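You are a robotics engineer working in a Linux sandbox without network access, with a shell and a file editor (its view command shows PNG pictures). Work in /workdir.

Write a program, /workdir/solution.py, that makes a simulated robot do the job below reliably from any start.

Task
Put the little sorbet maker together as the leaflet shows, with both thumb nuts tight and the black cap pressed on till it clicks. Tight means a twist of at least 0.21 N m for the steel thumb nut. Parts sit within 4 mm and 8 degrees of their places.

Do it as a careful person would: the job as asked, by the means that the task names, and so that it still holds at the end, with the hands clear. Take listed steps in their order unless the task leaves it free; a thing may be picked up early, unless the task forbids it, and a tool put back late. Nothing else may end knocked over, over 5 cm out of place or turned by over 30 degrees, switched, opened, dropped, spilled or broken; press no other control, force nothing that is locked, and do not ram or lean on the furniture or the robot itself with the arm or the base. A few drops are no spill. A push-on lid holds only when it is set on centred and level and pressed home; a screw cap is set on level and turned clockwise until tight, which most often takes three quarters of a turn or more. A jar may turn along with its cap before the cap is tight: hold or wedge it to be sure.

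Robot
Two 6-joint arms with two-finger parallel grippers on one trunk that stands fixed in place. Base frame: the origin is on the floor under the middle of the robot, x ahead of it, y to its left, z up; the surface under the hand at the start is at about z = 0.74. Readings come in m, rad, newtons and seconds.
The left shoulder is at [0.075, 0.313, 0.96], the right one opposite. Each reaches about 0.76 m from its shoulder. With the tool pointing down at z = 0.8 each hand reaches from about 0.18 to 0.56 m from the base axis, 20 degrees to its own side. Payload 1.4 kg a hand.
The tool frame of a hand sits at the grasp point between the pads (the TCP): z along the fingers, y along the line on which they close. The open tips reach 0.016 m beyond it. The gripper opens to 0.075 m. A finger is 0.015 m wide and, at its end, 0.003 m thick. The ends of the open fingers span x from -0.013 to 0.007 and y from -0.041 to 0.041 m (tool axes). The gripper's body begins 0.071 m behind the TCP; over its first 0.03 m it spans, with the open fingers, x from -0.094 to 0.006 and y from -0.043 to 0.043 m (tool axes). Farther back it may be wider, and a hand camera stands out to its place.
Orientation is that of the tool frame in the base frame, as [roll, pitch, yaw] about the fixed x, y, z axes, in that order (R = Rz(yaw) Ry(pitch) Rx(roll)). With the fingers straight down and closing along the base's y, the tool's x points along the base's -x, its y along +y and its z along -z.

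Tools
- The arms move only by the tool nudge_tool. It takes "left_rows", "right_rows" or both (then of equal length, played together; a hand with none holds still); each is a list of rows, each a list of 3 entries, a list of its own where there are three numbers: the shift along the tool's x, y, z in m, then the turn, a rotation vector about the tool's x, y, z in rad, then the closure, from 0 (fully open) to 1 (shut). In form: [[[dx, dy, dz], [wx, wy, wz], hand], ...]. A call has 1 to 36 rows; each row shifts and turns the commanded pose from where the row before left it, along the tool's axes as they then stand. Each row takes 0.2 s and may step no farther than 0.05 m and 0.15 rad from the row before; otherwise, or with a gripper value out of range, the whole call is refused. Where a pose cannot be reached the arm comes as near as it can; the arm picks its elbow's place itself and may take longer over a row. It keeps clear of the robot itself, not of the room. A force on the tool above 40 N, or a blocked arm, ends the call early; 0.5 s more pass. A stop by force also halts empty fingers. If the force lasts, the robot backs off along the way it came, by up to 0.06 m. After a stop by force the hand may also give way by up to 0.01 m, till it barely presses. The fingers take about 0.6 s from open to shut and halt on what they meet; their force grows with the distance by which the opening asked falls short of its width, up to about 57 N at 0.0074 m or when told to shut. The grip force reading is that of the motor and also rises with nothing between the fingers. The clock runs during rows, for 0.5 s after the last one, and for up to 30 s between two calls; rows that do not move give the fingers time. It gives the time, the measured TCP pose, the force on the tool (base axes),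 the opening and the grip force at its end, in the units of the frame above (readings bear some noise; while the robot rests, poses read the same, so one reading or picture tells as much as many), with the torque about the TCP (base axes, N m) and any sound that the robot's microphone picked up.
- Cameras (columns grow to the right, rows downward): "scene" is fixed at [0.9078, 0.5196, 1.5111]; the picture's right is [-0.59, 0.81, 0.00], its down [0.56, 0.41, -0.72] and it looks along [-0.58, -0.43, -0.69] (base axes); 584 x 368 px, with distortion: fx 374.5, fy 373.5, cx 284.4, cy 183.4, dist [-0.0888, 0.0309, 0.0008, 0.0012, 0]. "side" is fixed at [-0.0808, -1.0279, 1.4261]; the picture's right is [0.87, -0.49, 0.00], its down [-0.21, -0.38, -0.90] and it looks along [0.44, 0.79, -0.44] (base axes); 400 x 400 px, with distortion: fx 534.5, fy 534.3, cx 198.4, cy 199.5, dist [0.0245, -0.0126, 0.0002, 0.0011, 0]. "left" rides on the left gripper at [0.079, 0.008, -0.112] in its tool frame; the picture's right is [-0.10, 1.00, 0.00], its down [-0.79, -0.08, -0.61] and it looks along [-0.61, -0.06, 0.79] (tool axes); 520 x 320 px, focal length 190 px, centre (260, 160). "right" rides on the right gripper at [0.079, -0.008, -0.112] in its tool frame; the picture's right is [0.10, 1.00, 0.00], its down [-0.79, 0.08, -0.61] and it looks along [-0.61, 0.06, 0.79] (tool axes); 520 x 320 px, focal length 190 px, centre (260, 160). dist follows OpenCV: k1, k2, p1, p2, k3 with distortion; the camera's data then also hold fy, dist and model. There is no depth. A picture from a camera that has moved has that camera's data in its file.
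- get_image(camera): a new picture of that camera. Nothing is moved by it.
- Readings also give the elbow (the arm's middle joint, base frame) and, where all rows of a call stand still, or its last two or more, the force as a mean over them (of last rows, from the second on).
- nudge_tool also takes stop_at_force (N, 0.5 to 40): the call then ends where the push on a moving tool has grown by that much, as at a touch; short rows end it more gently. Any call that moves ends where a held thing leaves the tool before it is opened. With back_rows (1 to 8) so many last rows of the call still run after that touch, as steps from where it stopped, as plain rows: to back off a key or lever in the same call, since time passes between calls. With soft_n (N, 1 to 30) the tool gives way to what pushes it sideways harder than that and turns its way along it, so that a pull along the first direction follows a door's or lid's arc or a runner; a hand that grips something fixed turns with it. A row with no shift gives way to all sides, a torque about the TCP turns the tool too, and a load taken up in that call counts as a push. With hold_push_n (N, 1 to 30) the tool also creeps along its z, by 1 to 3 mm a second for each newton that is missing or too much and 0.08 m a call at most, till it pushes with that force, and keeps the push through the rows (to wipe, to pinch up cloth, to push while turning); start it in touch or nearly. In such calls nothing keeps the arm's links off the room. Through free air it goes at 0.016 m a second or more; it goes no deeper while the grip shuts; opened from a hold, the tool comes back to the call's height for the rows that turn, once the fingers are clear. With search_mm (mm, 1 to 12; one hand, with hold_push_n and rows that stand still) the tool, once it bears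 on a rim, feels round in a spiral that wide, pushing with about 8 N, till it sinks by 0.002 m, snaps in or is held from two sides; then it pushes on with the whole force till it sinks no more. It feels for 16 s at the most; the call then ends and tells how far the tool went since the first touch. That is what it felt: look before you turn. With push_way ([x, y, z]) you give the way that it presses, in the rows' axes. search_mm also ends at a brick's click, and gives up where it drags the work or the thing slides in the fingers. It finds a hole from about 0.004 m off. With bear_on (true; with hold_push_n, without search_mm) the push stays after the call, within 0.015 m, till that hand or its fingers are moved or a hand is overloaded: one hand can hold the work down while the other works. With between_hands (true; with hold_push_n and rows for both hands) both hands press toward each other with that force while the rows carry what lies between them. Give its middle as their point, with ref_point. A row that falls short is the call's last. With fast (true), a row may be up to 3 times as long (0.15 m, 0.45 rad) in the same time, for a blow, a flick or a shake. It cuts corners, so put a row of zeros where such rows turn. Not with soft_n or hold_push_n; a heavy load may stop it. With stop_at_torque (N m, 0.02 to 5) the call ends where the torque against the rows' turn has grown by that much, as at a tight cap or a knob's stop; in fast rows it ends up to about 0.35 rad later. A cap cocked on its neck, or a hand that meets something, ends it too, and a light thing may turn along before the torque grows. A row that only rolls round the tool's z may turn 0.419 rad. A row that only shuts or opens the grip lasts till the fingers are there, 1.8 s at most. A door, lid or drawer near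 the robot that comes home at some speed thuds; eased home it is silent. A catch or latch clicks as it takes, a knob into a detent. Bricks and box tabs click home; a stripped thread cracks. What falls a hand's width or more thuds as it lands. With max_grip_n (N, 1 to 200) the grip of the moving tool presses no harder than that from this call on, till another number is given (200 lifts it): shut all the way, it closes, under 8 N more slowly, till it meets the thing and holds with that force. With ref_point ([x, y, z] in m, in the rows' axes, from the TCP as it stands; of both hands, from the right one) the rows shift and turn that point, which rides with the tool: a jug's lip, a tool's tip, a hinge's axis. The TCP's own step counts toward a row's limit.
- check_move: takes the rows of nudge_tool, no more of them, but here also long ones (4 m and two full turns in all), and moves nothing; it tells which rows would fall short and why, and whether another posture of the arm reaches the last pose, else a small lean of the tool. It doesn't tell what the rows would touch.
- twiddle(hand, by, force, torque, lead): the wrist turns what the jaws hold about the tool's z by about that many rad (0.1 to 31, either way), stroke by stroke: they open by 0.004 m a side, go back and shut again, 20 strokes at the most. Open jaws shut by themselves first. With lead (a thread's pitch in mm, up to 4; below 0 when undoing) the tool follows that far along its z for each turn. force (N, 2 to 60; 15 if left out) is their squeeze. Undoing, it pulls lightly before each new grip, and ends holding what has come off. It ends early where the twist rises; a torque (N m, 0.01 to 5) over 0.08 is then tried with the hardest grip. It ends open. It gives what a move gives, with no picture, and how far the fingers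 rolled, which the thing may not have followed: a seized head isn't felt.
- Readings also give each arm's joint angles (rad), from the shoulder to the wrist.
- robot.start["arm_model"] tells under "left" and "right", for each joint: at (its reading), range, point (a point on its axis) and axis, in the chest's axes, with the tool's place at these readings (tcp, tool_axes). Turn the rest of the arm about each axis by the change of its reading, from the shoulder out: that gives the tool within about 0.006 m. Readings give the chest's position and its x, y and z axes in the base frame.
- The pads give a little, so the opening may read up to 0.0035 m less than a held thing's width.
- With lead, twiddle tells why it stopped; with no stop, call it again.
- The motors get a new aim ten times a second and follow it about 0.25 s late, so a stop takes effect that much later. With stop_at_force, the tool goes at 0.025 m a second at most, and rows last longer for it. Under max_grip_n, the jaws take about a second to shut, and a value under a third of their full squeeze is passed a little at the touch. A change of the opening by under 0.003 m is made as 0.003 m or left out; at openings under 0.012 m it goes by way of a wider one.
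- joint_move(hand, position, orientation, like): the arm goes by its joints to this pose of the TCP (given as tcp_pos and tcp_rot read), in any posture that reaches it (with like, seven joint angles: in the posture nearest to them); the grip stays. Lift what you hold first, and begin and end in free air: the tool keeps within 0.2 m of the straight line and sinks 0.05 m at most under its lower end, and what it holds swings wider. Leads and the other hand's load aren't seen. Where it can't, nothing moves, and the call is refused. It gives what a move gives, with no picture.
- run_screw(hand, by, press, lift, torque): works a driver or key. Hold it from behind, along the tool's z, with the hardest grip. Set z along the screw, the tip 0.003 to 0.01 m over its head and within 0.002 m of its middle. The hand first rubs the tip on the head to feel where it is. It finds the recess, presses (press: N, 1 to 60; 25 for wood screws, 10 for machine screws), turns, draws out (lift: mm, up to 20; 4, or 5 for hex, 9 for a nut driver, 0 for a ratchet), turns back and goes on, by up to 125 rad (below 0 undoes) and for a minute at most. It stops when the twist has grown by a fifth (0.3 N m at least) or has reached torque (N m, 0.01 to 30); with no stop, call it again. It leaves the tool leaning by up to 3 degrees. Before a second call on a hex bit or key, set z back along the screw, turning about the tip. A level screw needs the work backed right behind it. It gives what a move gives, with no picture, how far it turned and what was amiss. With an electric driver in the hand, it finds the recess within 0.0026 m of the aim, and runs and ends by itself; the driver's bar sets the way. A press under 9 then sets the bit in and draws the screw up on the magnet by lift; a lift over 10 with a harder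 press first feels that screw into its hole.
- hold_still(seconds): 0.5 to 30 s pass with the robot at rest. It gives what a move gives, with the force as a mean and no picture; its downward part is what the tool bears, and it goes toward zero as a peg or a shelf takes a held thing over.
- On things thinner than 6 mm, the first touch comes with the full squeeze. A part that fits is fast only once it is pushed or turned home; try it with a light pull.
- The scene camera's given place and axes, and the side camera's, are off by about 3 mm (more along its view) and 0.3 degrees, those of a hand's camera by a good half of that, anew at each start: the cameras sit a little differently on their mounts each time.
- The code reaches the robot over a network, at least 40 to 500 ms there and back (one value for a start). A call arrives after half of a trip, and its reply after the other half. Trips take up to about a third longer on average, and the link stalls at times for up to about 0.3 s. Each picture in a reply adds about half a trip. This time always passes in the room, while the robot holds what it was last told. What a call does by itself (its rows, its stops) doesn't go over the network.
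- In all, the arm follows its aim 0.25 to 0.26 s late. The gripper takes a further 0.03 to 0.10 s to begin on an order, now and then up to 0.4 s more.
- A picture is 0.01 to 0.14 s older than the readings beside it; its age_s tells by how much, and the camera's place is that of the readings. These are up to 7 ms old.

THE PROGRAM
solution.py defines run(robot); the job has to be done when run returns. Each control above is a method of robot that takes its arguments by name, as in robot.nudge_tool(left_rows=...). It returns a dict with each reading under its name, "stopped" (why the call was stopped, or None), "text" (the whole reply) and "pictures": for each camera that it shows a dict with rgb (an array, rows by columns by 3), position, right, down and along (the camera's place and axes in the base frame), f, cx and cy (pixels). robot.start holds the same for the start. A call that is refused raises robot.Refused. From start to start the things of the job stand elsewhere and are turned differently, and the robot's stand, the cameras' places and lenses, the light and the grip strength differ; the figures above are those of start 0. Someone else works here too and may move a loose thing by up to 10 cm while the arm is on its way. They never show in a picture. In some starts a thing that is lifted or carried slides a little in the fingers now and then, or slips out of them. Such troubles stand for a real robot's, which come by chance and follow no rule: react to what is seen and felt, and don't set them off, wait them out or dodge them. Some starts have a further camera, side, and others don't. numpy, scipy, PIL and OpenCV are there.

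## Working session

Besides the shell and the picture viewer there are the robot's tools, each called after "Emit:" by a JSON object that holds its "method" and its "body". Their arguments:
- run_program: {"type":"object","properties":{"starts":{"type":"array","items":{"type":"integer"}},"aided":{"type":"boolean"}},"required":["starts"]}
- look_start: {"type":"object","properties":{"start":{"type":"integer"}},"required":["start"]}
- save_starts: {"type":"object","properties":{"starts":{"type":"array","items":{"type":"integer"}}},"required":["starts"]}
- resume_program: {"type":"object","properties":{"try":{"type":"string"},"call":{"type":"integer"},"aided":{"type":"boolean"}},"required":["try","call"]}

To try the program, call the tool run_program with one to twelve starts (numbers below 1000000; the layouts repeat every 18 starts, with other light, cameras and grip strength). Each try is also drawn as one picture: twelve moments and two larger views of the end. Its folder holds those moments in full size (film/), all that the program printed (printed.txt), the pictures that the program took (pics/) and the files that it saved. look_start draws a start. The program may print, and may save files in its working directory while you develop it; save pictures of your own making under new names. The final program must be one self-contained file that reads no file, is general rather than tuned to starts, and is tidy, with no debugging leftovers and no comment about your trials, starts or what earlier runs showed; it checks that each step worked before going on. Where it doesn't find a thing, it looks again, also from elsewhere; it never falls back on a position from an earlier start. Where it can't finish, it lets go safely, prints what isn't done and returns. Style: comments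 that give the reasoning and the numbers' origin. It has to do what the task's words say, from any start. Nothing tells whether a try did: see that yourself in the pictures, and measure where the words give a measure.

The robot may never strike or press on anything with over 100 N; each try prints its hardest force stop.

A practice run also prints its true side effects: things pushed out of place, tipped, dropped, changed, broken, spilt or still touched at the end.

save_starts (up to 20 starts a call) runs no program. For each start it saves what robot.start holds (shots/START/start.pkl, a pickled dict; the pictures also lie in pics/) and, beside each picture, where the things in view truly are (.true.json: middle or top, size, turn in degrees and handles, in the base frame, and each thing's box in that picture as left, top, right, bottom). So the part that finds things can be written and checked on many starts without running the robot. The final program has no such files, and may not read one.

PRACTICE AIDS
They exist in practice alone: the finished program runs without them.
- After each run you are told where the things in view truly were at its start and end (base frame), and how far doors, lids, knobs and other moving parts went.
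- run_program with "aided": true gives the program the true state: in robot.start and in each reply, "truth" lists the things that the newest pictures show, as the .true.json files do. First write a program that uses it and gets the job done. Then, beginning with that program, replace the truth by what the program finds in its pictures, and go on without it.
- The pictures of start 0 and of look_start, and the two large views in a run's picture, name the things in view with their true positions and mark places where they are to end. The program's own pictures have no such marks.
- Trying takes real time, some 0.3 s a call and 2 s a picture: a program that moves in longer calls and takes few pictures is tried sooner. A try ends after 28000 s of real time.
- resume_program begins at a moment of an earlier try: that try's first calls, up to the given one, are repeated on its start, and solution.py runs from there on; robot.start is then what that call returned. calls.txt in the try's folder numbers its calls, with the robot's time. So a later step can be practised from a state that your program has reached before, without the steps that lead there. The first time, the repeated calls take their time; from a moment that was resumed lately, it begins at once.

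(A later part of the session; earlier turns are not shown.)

```bash
cd /workdir && cut -c1-190 runs/019_start27/log.txt | grep -v '^    tight' | grep -v 'measured \(can\|lid\|dasher\)' | grep -v ' T .* \(can\|lid\|dasher\|bridge\) ' | awk '/checkpoint 3bridge/{p=1} p' | head -330 | cut -c1-170 | head -150
```

```text
== checkpoint 3bridge call 219 t 456.0 real 750
nut left 4.1 direct True width 28.9 pitch 6 t 463.1
  sighted nut [0.6, 1.2, 0.2, -0.1, -0.1, 14.4] 0.65 40
[57]  sighted pail [0.2, 0.9, -0.0, -0.6, -0.1, -11.4] 0.74 137
[58]  sighted nut [1.0, -0.3, -0.2, -0.2, -0.2, 2.5] 0.66 104
[59]   arrive [-2.0, 0.7, -0.7, 1.8, 8.0, 3.6] [0.7, 2.3, 1.4, 4.4, -1.1, -2.8] [1.6, 1.7, -2.0, 2.4, 1.0, 0.3]
  at pick [2.2, -0.6, 0.2] [2.0, -1.5, 0.3, -2.3, 1.0, 2.4]
  closed [1.8, -1.6, -0.2, -2.8, 4.0, 3.1] 0.0244 55.9
  lifted [-0.4, -0.7, -0.4, -3.3, 0.4, 2.5] 0.0244 [0.3, 0.4, -3.7]
      T 234 nut [0.273, 0.243, 0.785] -99.0 0 [0.776, 0.794]
  grip [1.4, -0.9, 0.2, 1.7, 2.0, -0.6] 0.61 35 0.0244
  slid? [1.9, -1.2, 0.1, 4.9, -11.0, -8.4] 0.61 34
[60]      T 237 nut [0.23, 0.0, 0.979] 40.0 1 [0.969, 0.988]
  sighted pail [-0.3, -1.7, 0.4, -2.5, 3.7, 8.3] 0.61 411
[61]  grip [-0.1, 0.2, 0.2, 3.1, -4.7, 0.2] 0.68 35 0.0244
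[62]  observer options 38 [ 0.32  0.46  0.09  1.3   0.64 -0.1 ] [40.7, -211.3, 99.7] 1.3
      T 241 nut [0.23, -0.002, 0.963] 40.0 1 [0.954, 0.972]
  grip [-0.1, 0.0, 0.1, 1.8, -2.7, 0.9] 0.73 35 0.0244
[63]  sighted pail [-0.5, -0.5, 0.1, -2.7, 4.6, 2.4] 0.62 408
[64]  measured nut [0.1, 0.0, 0.1, 1.0, -1.0, 1.6] 0.75 63 [98.4, -0.9, 215.4, -12.8, 1.2, -527.3]
  measured pail [-0.2, -0.1, 0.3, -1.3, 2.4, -0.7] 0.63 707 ([322.4, -34.7, 740.3], 2.7, [0.6, -2.5, -0.5, 8.1, -2.8, -0.5])
  measured bridge [0.6, 0.1, 0.3, -1.4, 2.1, -2.7] 0.76 272 [-1.2, -0.3, 172.0, -0.0, 0.4, -3.9]
[65]   arrive [0.3, 0.9, -0.8, 0.3, -0.6, -2.1] [1.9, -2.1, 6.0, -4.4, 0.7, 4.0] [1.7, 1.0, -1.7, 1.4, 0.1, 0.1]
      T 244 nut [0.23, -0.002, 0.948] 40.0 0 [0.939, 0.958]
  grip [0.1, -0.1, 0.0, 2.0, -3.0, 1.3] 0.73 35 0.0244
[66]  sighted pail [-0.7, -0.1, -0.4, -2.1, 4.2, -0.0] 0.62 418
[67]  measured nut [-0.0, -0.0, 0.1, 1.1, -1.8, 0.4] 0.69 61 [97.8, -0.7, 200.9, -5.5, 3.8, -522.5]
  measured pail [-0.1, -0.1, 0.1, -1.0, 3.1, -1.0] 0.64 714 ([322.3, -34.6, 740.1], 3.3, [0.3, -2.3, -0.7, 8.1, -3.7, -0.1])
  measured bridge [0.7, 0.0, 0.1, -1.1, 2.7, -2.4] 0.79 269 [-1.1, -0.3, 172.0, -0.0, 0.5, -3.4]
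[68]    trim [[0.4, 0.8]] [3.9]
    trim [[0.6, 1.1]] [4.0]
    trim [[0.3, -0.5]] [4.2]
    trim [[0.4, 0.6]] [4.1]
    trim [[-0.2, 0.5]] [4.2]
    trim [[0.1, 0.8]] [4.3]
    trim [[-0.1, 0.2]] [4.4]
  dip pail 197.0 [[0.2, 0.1, -3.2]] [0.0, 2.2, 1.2]
  dip pail 197.0 [[-0.2, 0.4, -5.4]] [-4.1, 7.4, -0.3]
   >> 525.5 stopped in row 4 (left hand): the torque grew by the amount asked; the commanded pose is now the measured one ['stopped in row 4 (left hand): the torque grew 
   stroke 0 0 6 h 191.5 [0.8, 1.3, -1.6, 2.1, -1.0, 1.7] off [-0.1, 0.3, -0.1] tq [-270.0, -120.0, 20.0] open 0.0248 23.8
  tighten grip 200 axis [0.1, 0.1, -1.0]
      T 256 nut [0.23, -0.003, 0.939] 34.0 0 [0.93, 0.948]
      T 260 nut [0.23, -0.003, 0.939] 32.0 0 [0.93, 0.948]
      T 263 nut [0.23, -0.003, 0.939] 29.0 0 [0.93, 0.948]
      T 266 nut [0.23, -0.003, 0.939] 25.0 0 [0.93, 0.948]
      T 269 nut [0.23, -0.003, 0.939] 23.0 0 [0.93, 0.948]
      T 272 nut [0.23, -0.003, 0.939] 20.0 0 [0.93, 0.948]
      T 275 nut [0.23, -0.003, 0.939] 17.0 0 [0.93, 0.948]
      T 278 nut [0.23, -0.003, 0.939] 14.0 0 [0.93, 0.948]
      T 281 nut [0.23, -0.003, 0.939] 11.0 0 [0.93, 0.948]
   stroke 1 29 180 h 191.0 [-0.4, 1.7, -2.0, 5.9, 4.0, -7.9] off [-0.0, 1.2, -0.2] tq [-190.0, -290.0, 80.0] open 0.0248 22.3
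      T 286 nut [0.23, -0.003, 0.939] -140.0 0 [0.93, 0.948]
   stroke 2 0 180 h 190.3 [-2.6, -1.7, 4.5, -2.0, -4.7, -4.0] off [-0.3, 0.9, -0.6] tq [-10.0, 30.0, 120.0] open 0.0248 16.5
      T 289 nut [0.23, -0.002, 0.938] 40.0 0 [0.929, 0.947]
   stroke 3 0 180 h 189.7 [0.4, 3.9, -3.5, 6.4, -7.2, -0.3] off [0.2, 1.1, -0.5] tq [-90.0, -70.0, 40.0] open 0.0248 16.4
      T 292 nut [0.23, -0.002, 0.938] -140.0 0 [0.929, 0.947]
   stroke 4 0 180 h 189.1 [0.9, -0.1, 1.3, 2.2, -6.3, 2.8] off [0.6, 1.3, -0.4] tq [280.0, 40.0, 60.0] open 0.0248 16.1
      T 295 nut [0.23, -0.002, 0.937] 40.0 0 [0.928, 0.946]
   stroke 5 0 180 h 188.5 [-1.4, 2.0, -2.3, 4.6, -6.6, 2.6] off [-0.0, 0.7, -0.2] tq [-160.0, -210.0, 90.0] open 0.0248 17.0
      T 298 nut [0.23, -0.002, 0.936] -140.0 0 [0.927, 0.945]
   stroke 6 0 180 h 187.8 [-0.4, -3.7, 7.8, -3.4, -6.7, 6.1] off [0.1, 1.2, -0.8] tq [170.0, 50.0, 40.0] open 0.0248 16.5
      T 301 nut [0.23, -0.002, 0.936] 40.0 0 [0.927, 0.945]
   stroke 7 1 180 h 187.2 [0.1, -0.1, 1.4, 2.7, -6.5, 8.1] off [0.4, 1.2, -0.4] tq [-10.0, -100.0, 110.0] open 0.0248 16.2
      T 304 nut [0.23, -0.002, 0.935] -140.0 0 [0.926, 0.944]
   stroke 8 1 180 h 186.6 [-0.9, 1.2, 0.5, 3.2, -5.7, 5.2] off [0.2, 1.1, -0.6] tq [-60.0, -70.0, 80.0] open 0.0248 16.6
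      T 307 nut [0.23, -0.002, 0.934] 40.0 0 [0.925, 0.943]
   stroke 9 1 180 h 186.0 [1.8, -0.5, 1.1, 3.7, -5.5, 7.9] off [1.0, 1.7, -0.1] tq [-180.0, -60.0, 90.0] open 0.0248 16.3
      T 310 nut [0.23, -0.002, 0.934] -141.0 0 [0.925, 0.943]
   stroke 10 1 180 h 185.3 [1.4, 1.3, 0.5, 4.8, -7.2, 5.8] off [0.5, 1.7, -0.6] tq [-210.0, -160.0, 70.0] open 0.0248 15.9
      T 313 nut [0.23, -0.002, 0.933] 40.0 0 [0.924, 0.942]
   stroke 11 1 180 h 184.7 [0.1, -2.6, 3.7, 1.2, -4.0, 5.8] off [0.6, 1.6, -0.1] tq [90.0, 60.0, 10.0] open 0.0248 16.4
      T 317 pail [0.322, -0.036, 0.838] 159.0 0 [0.74, 0.937]
      T 317 nut [0.23, -0.002, 0.933] -140.0 0 [0.924, 0.942]
   stroke 12 1 180 h 184.1 [1.7, -0.1, -0.8, 5.5, -4.6, 0.8] off [0.9, 1.9, 0.2] tq [-120.0, -150.0, 210.0] open 0.0248 16.3
      T 321 nut [0.23, -0.002, 0.932] 41.0 0 [0.923, 0.941]
   >> 766.2 stopped in row 3 (left hand): the torque grew by the amount asked; the commanded pose is now the measured one ['stopped in row 3 (left hand): the torque grew 
   stroke 13 0 5 h 184.1 [-0.6, 0.1, -0.1, -0.1, 0.0, 1.4] off [0.9, 1.3, -1.1] tq [20.0, 20.0, 60.0] open 0.0248 15.6
  tighten grip 32 axis [0.1, 0.1, -1.0]
      T 324 nut [0.23, -0.002, 0.932] 35.0 0 [0.923, 0.941]
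      T 328 nut [0.23, -0.002, 0.932] 34.0 0 [0.923, 0.941]
      T 331 nut [0.23, -0.002, 0.932] 32.0 0 [0.923, 0.941]
      T 334 nut [0.23, -0.002, 0.932] 29.0 0 [0.923, 0.941]
      T 337 nut [0.23, -0.002, 0.932] 27.0 0 [0.923, 0.941]
      T 340 nut [0.23, -0.002, 0.932] 25.0 0 [0.923, 0.941]
      T 343 nut [0.23, -0.002, 0.932] 23.0 0 [0.923, 0.941]
      T 346 nut [0.23, -0.002, 0.932] 20.0 0 [0.923, 0.941]
      T 349 nut [0.23, -0.002, 0.932] 18.0 0 [0.923, 0.941]
      T 351 nut [0.23, -0.001, 0.932] 18.0 0 [0.923, 0.941]
  seat [0.2, 1.8, -0.6, 4.0, 5.2, -407.8] [0.7, -1.0, 0.3]
  sighted pail [0.7, 1.2, -0.3, -1.9, 1.6, 0.3] 0.65 357
[69]  measured nut [0.6, 0.5, 0.3, 4.6, -8.0, 17.7] 0.75 124 [98.4, -0.7, 183.8, -9.7, -6.2, -912.3]
  measured pail [-0.2, -0.0, 0.3, -1.0, 2.3, -1.6] 0.65 650 ([323.2, -33.2, 740.1], 2.5, [0.7, -0.0, -1.3, 6.3, -5.8, 3.0])
  measured bridge [0.6, 0.1, 0.2, -1.2, 2.2, -7.1] 0.71 146 [-1.2, -0.4, 171.9, 0.1, 0.2, -7.5]
[70]  released at [0.4, -0.7, -0.2, -10.6, -3.4, -388.7]
== checkpoint 4nut call 355 t 792.5 real 1465
nut left 8.3 direct True width 28.9 pitch 36 t 799.1
  sighted nut [0.6, -1.0, 0.3, 0.2, -0.2, -13.0] 0.73 46
[71]  sighted nut [-0.1, -1.1, 0.2, 0.9, -0.3, -15.7] 0.73 120
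[72]   arrive [-0.4, 0.4, -0.4, -2.8, -0.7, 1.6] [2.8, -0.4, 2.3, -3.1, -2.9, 1.0] [1.2, 0.1, -1.8, -0.3, -0.1, -0.5]
  at pick [1.1, 0.0, 0.4] [-1.1, -0.0, -0.4, -2.5, 0.6, 0.6]
  closed [-0.8, -0.1, -0.2, 1.5, 0.0, -1.4] 0.0244 55.9
  lifted [0.5, -0.1, -0.8, 0.7, 8.7, -2.3] 0.0244 [-0.9, 0.0, -3.6]
      T 369 nut [0.388, 0.384, 0.784] 82.0 0 [0.775, 0.794]
  grip [-0.6, 0.3, 0.2, -0.3, -0.3, -0.3] 0.8 33 0.0244
[73]      T 371 nut [0.34, 0.023, 0.975] -6.0 0 [0.966, 0.984]
  sighted pail [-1.2, -0.9, -0.7, -0.6, 0.8, 0.6] 0.81 204
[74]  grip [0.3, 0.3, 0.0, -0.8, -5.5, 0.2] 0.67 33 0.0244
[75]  observer options 50 [ 0.02  0.23  0.14  0.83  0.47 -0.28] [-85.5, -236.4, 77.5] 1.7
      T 375 nut [0.415, -0.07, 0.967] -5.0 1 [0.958, 0.976]
  grip [0.2, -0.2, -0.0, -0.4, -3.6, 0.0] 0.68 33 0.0244
[76]  sighted pail [-0.7, 0.8, 0.6, 1.8, -1.3, -13.2] 0.72 130
[77]  measured nut [0.1, -0.1, -0.0, -0.0, -1.5, 0.0] 0.72 53 [-99.1, -1.8, 218.8, 2.7, 1.2, 1850.3]
  measured pail [0.5, 0.1, -0.4, -0.5, 0.6, -3.2] 0.68 359 ([322.0, -33.2, 739.6], 0.8, [-0.2, 0.3, 0.2, 0.7, -1.5, 2.8])
  measured bridge [0.8, 0.3, -0.6, -0.9, 0.9, 2.6] 0.78 308 [-1.0, -0.5, 171.8, 0.5, -0.1, 3.8]
[78]   arrive [0.2, 0.4, -2.4, 5.6, 1.7, -0.0] [0.0, 4.3, 1.4, -0.7, 1.9, 1.2] [0.5, -0.2, -1.2, -0.9, 0.8, -0.0]
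      T 378 nut [0.413, -0.071, 0.947] -6.0 1 [0.937, 0.956]
  grip [0.3, 0.1, -0.1, -0.6, -3.3, 0.0] 0.76 33 0.0244
[79]  sighted pail [-0.4, -0.4, 0.1, 1.4, -1.2, 0.2] 0.7 141
[80]  measured nut [0.1, 0.0, -0.0, -0.2, -1.5, -0.2] 0.75 50 [-98.1, -0.9, 198.8, -4.0, 3.9, 1831.5]
  measured pail [0.4, 0.1, -0.2, -0.2, -0.3, 0.1] 0.69 369 ([321.9, -33.7, 739.5], 0.4, [-0.5, -0.2, -0.3, 1.2, -0.8, 1.5])
  measured bridge [0.5, 0.3, -0.4, -0.5, -0.3, 6.9] 0.75 315 [-0.9, -0.5, 171.8, 0.3, 0.1, 4.8]
[81]    trim [[0.4, 0.9]] [1.8]
    trim [[0.2, -0.6]] [1.5]
    trim [[-0.3, -0.1]] [1.4]
    trim [[0.2, -0.3]] [1.8]
    trim [[-0.0, 0.4]] [1.6]
    trim [[0.1, -0.1]] [1.9]
  dip pail 197.0 [[0.6, -0.2, 0.5]] [-0.1, -0.4, 1.9]
  felt [0.1, 0.6, -5.3, 2.5, 7.5, 9.1]
  sink pail 197.0 -5.9
   stroke 0 0 59 h 190.9 [3.6, -2.2, 4.7, -4.4, 9.4, -12.1] off [-0.0, 0.3, -0.0] tq [-210.0, 10.0, 80.0] open 0.0248 22.0
      T 391 nut [0.413, -0.071, 0.939] -65.0 0 [0.93, 0.948]
   stroke 1 -1 59 h 190.7 [4.1, -6.6, -1.2, -9.4, 5.0, -8.6] off [1.8, -1.8, 4.5] tq [-130.0, 40.0, 120.0] open 0.0248 16.8
      T 394 nut [0.413, -0.071, 0.939] -125.0 0 [0.93, 0.948]
   stroke 2 -1 60 h 190.4 [4.6, -2.7, -5.5, -5.4, 0.8, -9.0] off [1.5, -2.2, 3.8] tq [-180.0, 40.0, 130.0] open 0.0248 16.6
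      T 397 nut [0.413, -0.071, 0.939] 174.0 0 [0.93, 0.948]
   stroke 3 -1 59 h 190.2 [3.2, -10.2, 5.3, -13.9, 6.7, -14.4] off [1.2, -1.7, 4.5] tq [-110.0, 110.0, 150.0] open 0.0248 16.5
      T 400 nut [0.413, -0.071, 0.939] 115.0 0 [0.93, 0.948]
   stroke 4 -1 59 h 190.0 [3.1, -7.8, 2.5, -12.9, 4.5, -11.2] off [1.2, -2.2, 4.2] tq [-210.0, 40.0, 140.0] open 0.0248 16.9
      T 403 nut [0.413, -0.071, 0.938] 54.0 0 [0.929, 0.947]
   stroke 5 -1 59 h 189.8 [2.8, -5.5, -5.9, -1.9, 6.2, -10.3] off [1.0, -1.7, 4.8] tq [-170.0, -10.0, 100.0] open 0.0244 16.5
      T 406 nut [0.413, -0.071, 0.938] -5.0 0 [0.929, 0.947]
   stroke 6 -1 60 h 189.6 [4.7, -9.4, 2.0, -12.3, -0.2, -6.3] off [1.4, -2.2, 5.2] tq [-160.0, 40.0, 110.0] open 0.0248 16.6
      T 409 nut [0.413, -0.071, 0.938] -66.0 0 [0.929, 0.947]
   stroke 7 -1 59 h 189.4 [3.1, -6.6, 0.2, -11.5, 3.8, -12.7] off [1.2, -2.5, 4.3] tq [-150.0, 40.0, 110.0] open 0.0248 16.5
      T 412 nut [0.413, -0.071, 0.938] -125.0 0 [0.929, 0.947]
   stroke 8 -1 59 h 189.2 [2.7, -7.0, 1.3, -12.7, 5.5, -10.0] off [1.5, -2.4, 4.2] tq [-130.0, 40.0, 110.0] open 0.0248 16.4
      T 415 nut [0.413, -0.071, 0.938] 174.0 0 [0.929, 0.947]
   stroke 9 -1 59 h 189.0 [2.3, -7.8, 0.9, -11.0, 7.1, -11.8] off [1.3, -2.2, 4.5] tq [-170.0, 60.0, 150.0] open 0.0248 16.7
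      T 418 nut [0.413, -0.071, 0.937] 115.0 0 [0.928, 0.946]
```

```bash
cd /workdir && for s in 27 23; do echo "=== $s"; cut -c1-190 runs/019_start$s/log.txt | grep -v '^    tight' | grep -v 'measured \(can\|lid\|bridge\)' | grep -v ' T .* \(can\|lid\|bridge\|nut\) ' | awk '/checkpoint 5nut/{p=1} p' | cut -c1-180 | head -125; done
```

```text
=== 27
== checkpoint 5nut call 579 t 1334.2 real 2774
crank left 2.6 direct True width 24.0 pitch 54 t 1339.9
  sighted crank [0.3, -0.5, -0.7, 0.0, -3.0, -1.0] 0.76 94
[90]  sighted pail [-0.9, 0.0, 0.6, -0.5, 2.8, -0.0] 0.67 419
[91]  sighted crank [1.9, -0.8, -0.4, -2.6, -6.2, -3.0] 0.76 224
[92]   arrive [-1.5, 0.4, -1.3, 3.4, 5.1, 4.3] [-3.3, 0.5, 2.4, 2.6, 6.6, -4.3] [-0.1, -2.0, -0.4, -0.5, 2.6, -1.4]
  at pick [2.5, -0.0, 0.7] [-2.7, 0.1, -1.1, 1.9, 9.5, -1.5]
  closed [-2.3, 0.5, -0.8, 1.9, 9.6, -3.4] 0.0237 56.3
  lifted [0.3, -0.4, 0.1, -3.3, 2.6, -3.6] 0.0237 [-0.5, -1.3, -4.3]
      T 594 crank [0.386, 0.173, 0.815] -26.0 9 [0.775, 0.854]
  grip [0.5, -0.1, 1.2, -0.8, 11.8, 6.7] 0.68 32 0.0237
[93]      T 596 crank [0.312, -0.065, 1.01] -111.0 10 [0.973, 1.046]
  sighted pail [1.4, 0.5, 0.1, -0.4, 0.5, 0.4] 0.42 199
[94]Trouble: the pail is not where it was t 1370.8
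      T 602 crank [0.248, 0.568, 1.05] 55.0 30 [0.999, 1.101]
  locate pail 0.02 [-0.0, -0.5, -0.6, 1.9, 6.5, -3.9] 0.5283707710776685
[95]      T 611 crank [0.338, -0.304, 0.809] -45.0 9 [0.769, 0.848]
  grip [0.2, -0.2, 0.1, -0.9, -1.5, -0.9] 0.7 32 0.0237
[96]      T 615 crank [0.336, -0.305, 0.769] -45.0 9 [0.73, 0.809]
  sighted crank [-0.7, -0.7, -0.3, -11.4, -6.7, 6.9] 0.7 134
[97]crank right 2.5 direct True width 24.0 pitch 12 t 1403.3
  sighted crank [-1.5, 1.6, -0.0, -7.0, 0.4, -10.4] 0.79 100
[98]  sighted pail [0.1, -0.1, 0.1, -0.7, -0.3, 3.3] 0.6 170
[99]  sighted crank [0.5, -0.0, -0.2, 8.7, 2.0, 1.1] 0.79 236
[100]   arrive [-1.3, 0.3, -1.4, -2.1, 4.1, -3.9] [2.0, 2.8, 3.8, -2.1, -2.3, 5.8] [0.2, 0.3, -0.1, -0.6, -0.1, 1.5]
  at pick [1.4, -0.7, 0.0] [-1.3, 0.4, -1.3, -2.3, 6.5, -3.7]
  closed [-1.3, 0.6, -1.3, -3.0, 7.2, -3.8] 0.0237 55.5
  lifted [-0.5, 0.2, -0.0, -4.0, 1.8, -3.8] 0.0237 [-0.1, -0.1, -3.5]
      T 629 crank [0.337, -0.305, 0.806] -45.0 9 [0.766, 0.845]
  grip [0.3, -0.8, 0.3, -2.5, 2.2, -0.5] 0.69 48 0.0237
[101]      T 631 crank [0.333, -0.007, 1.006] 68.0 1 [0.973, 1.039]
  sighted pail [0.2, 0.8, -0.4, -1.6, 1.0, 1.2] 0.74 300
[102]  grip [0.2, 0.1, -0.1, 2.4, 1.9, 7.6] 0.77 48 0.0237
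[103]  observer options 50 [-1.01 -0.75  1.03  0.49 -0.21  1.25] [-78.9, 243.8, 58.8] 1.2
      T 636 crank [0.334, -0.004, 1.006] 68.0 0 [0.973, 1.039]
  grip [0.0, 0.2, -0.1, 2.8, 2.9, -1.7] 0.8 48 0.0237
[104]  sighted pail [-0.5, -0.5, -0.2, -2.2, 2.2, 1.5] 0.73 319
[105]  measured crank [-0.3, -0.2, 0.2, -3.3, 1.4, -3.6] 0.6 242 [0.3, -2.3, 234.1, 0.4, -6.9, -1572.3]
  measured pail [-0.1, -0.1, 0.2, -1.3, 1.6, 0.6] 0.69 579 ([321.8, -33.1, 739.0], 2.0, [-0.7, -0.1, -1.5, -0.3, -2.3, -0.8])
  measured dasher [-0.3, -0.5, 0.2, -0.6, 1.3, 1.6] 0.67 89 [-0.9, 0.2, 18.0, -0.7, -0.0, -3.4]
  measured nut [0.1, 0.1, 0.0, -1.3, 1.6, 6.3] 0.77 117 [98.2, -0.2, 183.7, 0.0, 0.0, -906.6]
  measured nut [0.3, 0.2, 0.1, -1.3, 1.5, 5.9] 0.57 92 [-98.3, -0.0, 184.0, 0.0, 0.0, 2050.7]
[106]   arrive [-0.3, 0.3, -0.1, -2.5, -1.4, -0.6] [2.4, 1.1, -1.2, 0.8, -3.2, 2.4] [0.0, -0.4, -0.4, -0.1, -0.5, 1.1]
      T 639 crank [0.334, -0.007, 0.989] 68.0 1 [0.956, 1.023]
  grip [0.3, 0.3, -0.2, 1.9, -2.9, 2.9] 0.78 48 0.0237
[107]  sighted pail [-0.2, -0.5, -0.2, -3.4, 0.7, 1.7] 0.71 361
[108]      T 640 crank [0.334, -0.006, 0.989] 68.0 1 [0.956, 1.023]
  measured crank [-0.3, -0.3, 0.3, -6.4, 5.0, -1.8] 0.59 231 [-0.5, 0.4, 217.8, 4.0, 8.0, -1574.6]
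  measured pail [-0.1, -0.1, 0.1, -2.3, 1.4, 0.5] 0.68 610 ([321.7, -33.3, 738.9], 2.6, [-0.7, -0.2, -1.5, -0.9, -0.7, -1.1])
  measured dasher [-0.2, -0.2, 0.1, -2.0, 1.2, 1.7] 0.64 72 [-0.8, -0.0, 18.0, -0.3, 0.1, -3.2]
  measured nut [0.1, 0.3, -0.1, -2.3, 1.4, 6.3] 0.77 121 [98.1, -0.2, 183.8, 0.0, -0.0, -906.5]
  measured nut [0.2, 0.4, 0.1, -2.3, 1.3, 5.8] 0.55 84 [-98.3, -0.0, 184.0, 0.0, 0.0, 2050.8]
[109]    trim [[-0.3, -0.3]] [3.8]
  dip dasher 196.0 [[-0.2, -0.4, -4.6]] [-2.9, -2.3, -2.1]
  sink dasher 185.0 -7.1
  seat [0.4, -0.6, 0.3, -0.7, -3.9, -1.5] [4.0, 3.9, 6.0]
      T 646 dasher [0.321, -0.037, 0.856] -20.0 0 [0.758, 0.954]
      T 646 crank [0.333, -0.005, 0.954] 70.0 4 [0.918, 0.991]
  sighted pail [-0.0, -0.1, -0.4, -1.5, 0.5, -4.1] 0.74 290
[110]  measured crank [-0.1, 1.0, -0.9, -3.6, 4.8, 17.8] 0.49 298 [-0.2, -0.5, 183.6, 4.4, 4.1, -1551.1]
  measured pail [0.0, -0.1, 0.1, -1.5, 0.1, 0.7] 0.69 548 ([321.9, -33.1, 738.6], 1.5, [-1.2, -0.4, -1.7, 0.1, -0.0, 1.2])
  measured dasher [-0.3, -0.3, 0.2, -1.1, -0.4, 1.3] 0.62 46 [-0.7, 0.1, 18.1, -0.6, 0.3, -3.8]
  measured nut [-0.0, 0.2, -0.2, -1.6, 0.1, 5.4] 0.75 108 [98.2, -0.2, 183.8, 0.0, 0.0, -907.6]
  measured nut [0.1, 0.3, 0.2, -1.5, 0.1, 4.9] 0.59 62 [-98.3, -0.0, 184.1, 0.0, 0.0, 2049.6]
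[111]  released at [-0.2, -0.5, -0.4, 5.5, -0.2, 19.7]
== checkpoint 6crank call 647 t 1479.5 real 3093
cap left 3.4 direct True width 22.0 pitch 30 t 1490.6
  sighted cap [0.5, -1.8, -1.1, 0.2, 0.0, -0.0] 0.57 42
[112]  sighted pail [0.4, -0.7, 0.3, -0.5, 1.0, -14.7] 0.72 245
[113]  sighted cap [0.5, -2.2, -1.4, 0.2, 0.0, -0.0] 0.65 83
[114]   arrive [-0.5, 1.1, 0.5, 3.1, 1.3, -0.2] [0.8, -2.3, 1.3, 4.2, 1.6, 1.8] [0.7, 1.3, -2.5, 1.4, 0.5, -0.3]
  at pick [-0.5, 0.4, -1.0] [0.5, -0.4, 1.0, 2.3, 0.1, 0.3]
  closed [-0.5, -0.5, 0.1, -0.3, 2.1, -0.2] 0.0211 55.5
  lifted [-1.2, -0.3, -3.9, -0.9, 4.6, 2.3] 0.0211 [-0.3, 0.1, -2.9]
      T 662 cap [0.497, 0.027, 0.781] -119.0 0 [0.771, 0.791]
  grip [-0.5, -0.5, 1.0, 0.1, -0.6, -0.0] 0.48 17 0.0211
  slid? [-0.5, -2.4, 1.2, -126.1, -18.9, 0.4] 0.59 17
[115]      T 664 cap [0.283, 0.014, 1.02] -67.0 7 [1.008, 1.032]
  sighted pail [0.4, -0.3, -0.0, -1.4, -0.5, 8.1] 0.73 307
[116]  grip [-0.1, 0.0, 0.3, 0.1, -0.3, -0.0] 0.5 17 0.0211
  slid? [-1.7, -1.2, -1.5, -1.9, 266.2, -3.6] 0.6 17
[117]  observer options 50 [ 0.27  0.5  -0.41  1.37  0.47  1.65] [104.1, -29.2, 211.2] 1.3
      T 668 cap [0.316, -0.034, 0.986] -65.0 9 [0.974, 0.997]
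  grip [-0.1, 0.2, 0.2, -0.2, -0.9, 0.0] 0.37 17 0.0211
  slid? [4.0, 0.2, -0.2, 59.5, -238.4, 4.1] 0.59 17
[118]  sighted pail [-0.5, -0.4, 0.4, -1.8, 1.6, -0.0] 0.8 161
[119]  measured cap [0.7, 0.1, -0.3, -0.6, 0.2, -0.1] 0.36 51 [-4.3, -1.9, 233.3, -277.7, 11.1, -1826.3]
  measured pail [-0.1, -0.1, 0.3, -0.5, 0.8, 8.4] 0.84 380 ([322.4, -34.1, 739.6], 0.9, [-0.4, -1.4, 1.2, 0.7, -3.8, -7.6])
  measured dasher [-0.1, -0.6, 0.3, 0.4, 0.7, 8.8] 0.57 39 [-0.4, -0.0, 18.0, -0.8, -0.3, -4.1]
  measured nut [-0.2, -0.8, 0.3, -0.4, 0.8, 11.2] 0.76 20 [98.1, -0.1, 184.0, -0.0, -0.0, -909.5]
  measured nut [0.4, 0.8, 0.3, -0.5, 0.8, 11.6] 0.78 34 [-98.2, -0.0, 184.1, 0.0, -0.0, 2048.6]
  measured crank [-0.0, -0.9, 0.5, -29.0, 12.0, 18.2] 0.51 328 [-0.4, 0.4, 184.2, 28.5, 28.1, -1541.2]
[120]   arrive [0.2, 0.1, -0.3, -1.3, -0.2, -1.2] [1.0, -1.1, 2.8, -3.2, -1.4, 1.8] [0.5, 0.9, -2.0, 0.4, 0.6, -0.2]
      T 671 cap [0.315, -0.034, 0.973] -66.0 5 [0.962, 0.984]
  grip [0.2, 0.0, 0.1, 0.3, 1.2, -0.0] 0.49 17 0.0211
  slid? [-2.2, 0.7, 0.5, 29.4, 162.5, 7.1] 0.62 17
[121]  sighted pail [-0.2, 0.4, -0.4, -0.3, 1.6, -0.2] 0.82 201
[122]  measured cap [0.5, -0.2, -0.3, 0.2, 0.7, -0.0] 0.48 50 [1.1, 0.3, 218.6, 171.2, -82.6, -1824.6]
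  measured pail [-0.2, 0.1, 0.3, -0.2, 1.5, 2.0] 0.82 399 ([322.3, -33.5, 739.4], 1.5, [-0.1, -0.5, 1.0, 1.5, -4.0, 0.3])
  measured dasher [-0.3, -0.4, 0.3, 0.5, 1.3, 2.7] 0.52 24 [-0.2, -0.1, 18.0, -0.7, -0.1, -3.7]
  measured nut [0.1, -0.0, 0.4, -0.2, 1.5, 5.9] 0.7 12 [98.0, -0.2, 184.0, 0.1, -0.0, -908.4]
  measured nut [0.2, 0.3, 0.1, -0.2, 1.5, 4.4] 0.76 46 [-98.2, -0.0, 184.0, 0.0, -0.0, 2047.8]
  measured crank [-0.0, -0.8, 0.4, -32.4, 8.2, 14.3] 0.52 333 [-0.4, 0.5, 184.1, 25.7, 33.6, -1538.6]
[123]    trim [[-1.4, 0.4]] [4.5]
    trim [[-0.3, 1.5]] [5.3]
    trim [[-0.6, 0.7]] [5.6]
    trim [[-0.5, 0.6]] [5.9]
    trim [[0.1, 0.2]] [5.8]
  dip crank 30.0 [[0.5, -0.8, -2.7]] [-0.5, 0.2, 2.2]
  dip crank 30.0 [[1.0, -0.9, -4.1]] [-4.6, 5.4, -0.7]
  press 4 6.2 [1.9, -1.8, 6.5, -15.1, -19.9, -1.5] [0.4, -1.5, 6.3]
  press 8 5.3 [1.5, -1.6, 5.6, -12.1, -18.9, -3.7] [-1.8, 2.9, 7.3]
  press 12 4.3 [-0.5, -1.4, 4.7, -7.2, -15.4, -8.3] [0.5, -0.8, 13.9]
  press 16 3.0 [-0.4, 0.5, 3.4, -5.5, -12.9, -5.7] [-1.3, 0.1, 16.0]
  press 20 1.1 [-1.2, 1.3, 1.6, 1.3, -9.2, -5.2] [-1.0, 2.0, 18.4]
  press 24 -3.9 [-3.1, 1.7, -3.3, 12.0, -0.5, -11.4] [0.8, -2.4, 23.0]
  press 28 -4.9 [-3.1, 2.9, -4.2, 16.9, 2.8, -10.1] [-0.1, -0.1, 25.4]
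  press 32 -5.6 [-4.8, 2.3, -4.9, 18.5, 4.3, -11.5] [1.3, -1.5, 30.8]
  press 36 -6.6 [-5.8, 2.8, -5.8, 21.9, 8.3, -14.4] [1.8, -3.0, 34.8]
Trouble: the cap has not clicked t 1564.6
cap right 0.6 direct True width 22.0 pitch 54 t 1577.9
      T 699 dasher [0.322, -0.038, 0.856] -20.0 0 [0.758, 0.954]
      T 699 crank [0.334, -0.005, 0.954] 70.0 4 [0.918, 0.991]
      T 699 cap [0.256, -0.01, 0.934] -88.0 86 [0.919, 0.949]
  sighted cap [-7.7, -10.1, -0.5, -0.7, -10.8, 0.6] 0.34 56
=== 23
== checkpoint 5nut call 446 t 1033.7 real 1898
crank left 6.3 direct True width 22.0 pitch 54 t 1042.4
  sighted crank [0.9, -1.2, -0.2, -6.5, -7.5, 2.0] 0.66 90
[86]  sighted crank [0.1, 0.5, -0.3, -6.9, -9.5, -4.4] 0.64 213
[87]   arrive [0.5, 0.3, -1.2, -9.4, -3.5, -1.2] [7.8, 1.3, 3.5, -11.8, -12.3, 5.6] [2.9, 0.9, -0.8, -8.6, -9.0, 1.8]
  at pick [0.5, -0.1, 0.8] [-0.5, 0.1, -0.8, -8.6, 2.3, -2.7]
  closed [-0.1, 0.5, -0.9, -5.9, -0.9, -2.0] 0.021 51.9
  lifted [1.3, 0.2, -0.7, -7.7, -1.1, -3.4] 0.021 [-1.2, 1.1, -4.1]
      T 460 crank [0.282, 0.356, 0.805] 48.0 9 [0.766, 0.845]
  grip [0.6, -0.0, 0.1, -6.6, 10.3, 13.3] 0.75 212 0.021
[88]      T 462 crank [0.357, 0.042, 1.008] -2.0 10 [0.968, 1.048]
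  sighted pail [0.8, -1.1, 0.1, 1.1, -1.3, 0.2] 0.57 97
[89]  grip [-0.1, -0.2, 0.2, -2.3, -3.8, -0.5] 0.77 212 0.021
[90]  observer options 50 [-0.09  0.16 -0.19  0.97  0.94 -1.13] [40.5, -306.0, 154.5] 1.0
      T 466 crank [0.434, -0.054, 1.006] -3.0 1 [0.972, 1.04]
  grip [0.0, 0.0, -0.0, -0.5, 1.4, 3.1] 0.79 211 0.021
[91]  sighted pail [-10.0, -10.0, 0.0, 0.0, 0.0, 0.0] 0.0 0
[92]  measured crank [0.0, 0.0, -0.0, -0.3, 0.6, 0.2] 0.73 309 [-0.6, 2.0, 234.6, 8.0, 9.5, -1570.7]
  measured pail [-0.2, 0.3, -0.1, -0.2, 0.0, -2.9] 0.78 133 ([419.5, -49.9, 738.6], 0.2, [3.2, -2.7, -0.5, 2.5, -0.8, 4.4])
  measured dasher [-0.2, 0.2, -0.2, -0.2, 0.1, -3.1] 0.49 32 [-0.8, -0.5, 18.0, 0.1, -0.1, 16.3]
  measured nut [-0.4, 0.3, -0.1, -0.2, 0.0, -3.2] 0.6 38 [-98.2, -0.0, 184.0, 0.0, -0.0, -379.4]
[93]   arrive [0.5, -0.9, -3.6, -3.4, 9.2, -1.3] [2.2, 7.9, -4.4, 1.8, -9.6, -2.8] [2.4, 1.4, -2.2, -7.8, -5.8, 1.3]
      T 469 crank [0.437, -0.054, 0.987] -2.0 1 [0.953, 1.021]
  grip [-0.0, -0.0, 0.0, 0.5, 0.2, 1.3] 0.79 211 0.021
[94]  sighted pail [-0.8, 0.9, 0.1, 0.1, -0.0, -5.9] 0.65 31
[95]  measured crank [-0.0, -0.0, 0.0, -0.0, -0.9, 0.0] 0.75 311 [-2.2, -1.3, 215.7, 4.8, 8.4, -1556.3]
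  measured pail [-0.4, 0.4, -0.3, -0.7, -0.0, 0.7] 0.77 161 ([419.1, -49.5, 738.3], 1.0, [2.7, -2.4, -0.1, 1.5, -0.9, 3.5])
  measured dasher [-0.5, 0.5, -0.3, -0.9, -0.1, 0.7] 0.35 48 [-0.7, -0.5, 18.0, 0.0, 0.1, 16.3]
  measured nut [-0.3, 0.5, -0.1, -0.7, -0.1, 1.3] 0.63 48 [-98.2, -0.1, 184.1, 0.0, -0.1, -378.7]
[96]    trim [[0.8, -1.5]] [1.8]
    trim [[0.4, -1.4]] [0.8]
    trim [[-0.3, -1.4]] [0.8]
    trim [[0.3, -1.8]] [1.3]
    trim [[0.6, -1.5]] [0.5]
    trim [[-0.7, 0.5]] [0.7]
    trim [[-0.7, 0.2]] [1.3]
    trim [[1.2, -0.2]] [0.3]
    trim [[-0.4, 1.2]] [-0.1]
  dip dasher 196.0 [[0.6, 0.7, -3.6]] [-2.7, 4.0, -2.4]
  dip dasher 196.0 [[0.3, 1.2, -11.1]] [-4.8, 7.5, -3.5]
  sink dasher 185.0 -13.1
  seat [1.4, -0.8, -1.3, 0.7, -4.7, 6.9] [4.3, -5.8, 1.3]
      T 486 crank [0.438, -0.053, 0.954] -2.0 4 [0.918, 0.991]
  sighted pail [-10.0, -10.0, 0.0, 0.0, 0.0, 0.0] 0.0 0
[97]  measured crank [-0.2, 0.9, 0.9, 5.9, 56.3, 6.2] 0.58 243 [-0.1, -0.5, 184.3, 44.0, 37.0, -1554.7]
  measured pail [0.7, 0.4, -0.7, 0.4, 0.2, -2.6] 0.73 127 ([419.8, -49.1, 737.6], 0.6, [1.9, -1.4, -1.0, 2.4, -1.8, 3.6])
  measured dasher [0.8, 0.3, -0.6, 0.5, 0.3, -2.3] 0.53 18 [-0.8, -0.6, 18.0, 0.2, -0.0, 16.6]
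  measured nut [0.4, 0.4, -0.8, 0.4, 0.2, -3.1] 0.6 36 [-98.2, 0.0, 184.0, 0.0, -0.0, -379.2]
[98]  released at [-0.1, -0.5, 0.3, 51.6, -4.5, 15.7]
== checkpoint 6crank call 487 t 1115.6 real 2024
cap left 3.6 direct True width 22.0 pitch 24 t 1124.2
  sighted cap [2.3, -0.3, -0.2, -0.0, -0.1, 0.0] 0.64 30
[99]  sighted cap [0.7, 0.2, -0.5, -0.1, -0.2, 0.0] 0.68 61
[100]   arrive [0.3, 0.6, -0.0, -0.1, -1.6, -2.9] [2.4, 0.0, 0.7, -2.4, -2.2, 4.9] [2.3, 0.3, -1.8, -4.8, 0.1, 2.0]
  at pick [-0.1, 1.0, 0.9] [0.1, -1.0, -0.9, -0.3, -1.7, -2.9]
  closed [0.1, -0.5, -0.9, 1.4, -1.7, -1.1] 0.0204 52.0
  lifted [2.4, 0.2, 1.2, 1.5, -4.3, 0.9] 0.0204 [-0.4, 0.6, -3.1]
      T 501 cap [0.357, 0.289, 0.796] -61.0 0 [0.786, 0.806]
  grip [0.2, -0.6, 0.6, 0.5, -0.6, -0.0] 0.54 16 0.0204
  slid? [3.1, -0.9, 0.1, 2.7, -185.8, 0.0] 0.6 16
[101]      T 503 cap [0.36, -0.007, 1.017] -123.0 0 [1.007, 1.027]
  sighted pail [0.1, -0.2, 0.4, 0.2, 0.8, -2.0] 0.69 346
[102]  grip [-0.1, -0.0, -0.0, 1.0, 0.5, 0.0] 0.63 16 0.0204
[103]  observer options 50 [ 0.52 -0.97  1.14 -0.06  0.4  -1.59] [-118.1, -216.2, 183.0] 1.7
      T 507 cap [0.402, -0.05, 0.986] -124.0 0 [0.976, 0.996]
  grip [-0.1, -0.0, -0.1, 1.2, 0.5, 0.0] 0.65 16 0.0204
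[104]  sighted pail [-0.3, 0.4, 0.2, 0.3, -0.9, 0.1] 0.85 193
[105]  measured cap [-0.6, 1.4, 1.1, 0.6, 0.4, 0.0] 0.58 30 [0.2, 1.1, 237.1, -0.0, -0.1, -2617.2]
  measured pail [0.0, 0.0, 0.2, 0.6, -0.9, 1.1] 0.76 498 ([419.6, -48.9, 738.4], 1.0, [1.6, -1.7, -2.1, -0.7, 3.2, 3.3])
  measured dasher [-0.3, 0.0, 0.1, 0.5, -1.4, 1.1] 0.55 48 [-0.2, -0.6, 17.9, -0.5, 0.0, 16.5]
  measured nut [0.1, -0.2, 0.2, 0.6, -0.9, 2.9] 0.61 58 [-98.2, -0.0, 184.0, -0.0, -0.0, -377.4]
  measured crank [-0.4, -0.7, 0.4, -3.1, 3.1, 0.8] 0.62 336 [-0.7, -0.2, 184.2, 44.0, 42.9, -1555.1]
[106]   arrive [0.3, -1.5, -2.9, -1.7, 3.9, -2.3] [-0.4, 6.2, 0.7, -5.3, -4.3, 0.2] [2.1, 1.1, -1.8, -4.7, 0.4, 2.0]
      T 510 cap [0.404, -0.052, 0.965] -124.0 0 [0.955, 0.975]
  grip [-0.1, -0.1, 0.0, 1.2, 0.5, -0.0] 0.65 16 0.0204
[107]  sighted pail [-0.3, 0.1, -0.3, 0.8, 0.6, 0.4] 0.87 202
[108]  measured cap [-0.6, 0.5, 0.5, 1.0, 0.3, -0.0] 0.7 28 [-1.6, -0.7, 216.5, 1.9, 3.0, -2621.5]
  measured pail [-0.0, 0.0, 0.1, 0.7, -0.2, 0.5] 0.78 507 ([419.3, -48.9, 738.2], 0.7, [1.2, -1.6, -2.0, -1.6, 2.9, 4.0])
  measured dasher [-0.3, 0.0, 0.1, 0.7, -0.7, 0.5] 0.46 31 [-0.2, -0.7, 18.0, -0.5, -0.0, 16.5]
  measured nut [0.1, -0.1, 0.1, 0.7, -0.2, 1.5] 0.57 45 [-98.2, -0.0, 184.0, -0.0, -0.0, -378.1]
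  measured crank [-0.5, -0.6, 0.3, -3.2, 2.6, -0.7] 0.6 327 [-0.6, -0.1, 184.2, 43.0, 42.1, -1556.0]
[109]    trim [[0.0, -1.0]] [2.4]
    trim [[1.4, -0.2]] [4.5]
    trim [[3.0, -1.7]] [5.2]
    trim [[1.5, -0.2]] [4.8]
    trim [[1.2, -1.3]] [3.1]
    trim [[1.2, -0.5]] [0.9]
    trim [[1.6, -0.5]] [1.0]
    trim [[2.4, -0.1]] [0.8]
    trim [[1.4, -0.6]] [0.8]
  dip crank 30.0 [[-0.5, 0.5, 0.7]] [-6.4, 5.0, -2.4]
  felt [-1.3, 0.2, -0.7, 4.8, 4.0, -1.6]
  sink crank 30.0 -6.2
  press 4 1.3 [-0.7, 1.6, 1.3, -3.5, 2.7, -3.3] [2.3, -2.8, 6.6]
  press 8 0.1 [-1.7, 2.3, 0.1, 0.0, 6.7, -4.0] [-2.0, 0.6, 6.5]
  press 12 -0.4 [-2.0, 2.7, -0.3, 3.5, 8.6, -4.9] [-0.5, -1.3, 12.2]
  press 16 -1.1 [-2.5, 3.4, -1.0, 7.8, 11.0, -3.8] [0.2, 0.4, 14.6]
  press 20 -2.5 [-3.1, 4.2, -2.4, 9.6, 11.9, -5.7] [0.8, -2.3, 20.2]
   >> 1213.5 None ['heard: snap'] ['heard']
  press 24 -5.3 [-4.3, 5.4, -5.1, 18.8, 20.1, -6.7] [-2.0, 0.9, 20.8]
  press 28 -8.5 [-4.7, 5.7, -8.3, 26.5, 26.6, -5.2] [1.9, -1.9, 26.5]
  press 32 -11.1 [-4.6, 6.1, -10.9, 31.9, 29.4, -7.1] [-1.6, 1.5, 27.6]
   >> 1218.0 stopped in row 4 (left hand): the arm was blocked; the commanded pose is now the measured one ['stops so far: 1', 'stopped in row 4 (left hand): the arm was blocked; t
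   >> 1218.9 None ['stops so far: 1'] ['stops so far']
   >> 1220.2 None ['stops so far: 1'] ['stops so far']
   >> 1221.9 None ['stops so far: 1'] ['stops so far']
Trouble: the left arm was stopped in row 4 (left hand): the arm was blocked; the commanded pose is now the measured one t 1221.9
   >> 1223.1 None ['stops so far: 1'] ['stops so far']
   >> 1224.0 None ['stops so far: 1'] ['stops so far']
   >> 1230.6 None ['stops so far: 1'] ['stops so far']
   >> 1231.5 None ['stops so far: 1'] ['stops so far']
   >> 1238.1 None ['stops so far: 1'] ['stops so far']
   >> 1239.0 None ['stops so far: 1'] ['stops so far']
cap right 0.6 direct True width 22.0 pitch 48 t 1239.0
   >> 1244.9 None ['stops so far: 1'] ['stops so far']
      T 545 dasher [0.402, -0.051, 0.856] 86.0 0 [0.758, 0.954]
      T 545 crank [0.437, -0.053, 0.954] -4.0 4 [0.918, 0.991]
      T 545 cap [0.403, -0.051, 0.953] -124.0 0 [0.942, 0.963]
  sighted cap [2.5, 0.1, 0.0, 0.1, -0.2, 0.6] 0.5 49
[110]  sighted pail [0.2, -0.4, 0.1, -0.9, -0.1, -0.1] 0.55 75
[111]   >> 1246.9 None ['stops so far: 1'] ['stops so far']
   >> 1247.8 None ['stops so far: 1'] ['stops so far']
  sighted cap [1.4, -0.0, -0.5, 0.1, -0.3, -0.0] 0.52 96
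[112]   >> 1250.4 None ['stops so far: 1'] ['stops so far']
   arrive [-1.2, 1.2, -0.4, 1.4, -0.1, 2.6] [3.7, -1.1, 2.7, -1.7, 0.1, 1.8] [1.2, 1.3, -2.8, -0.7, -0.1, 0.4]
```

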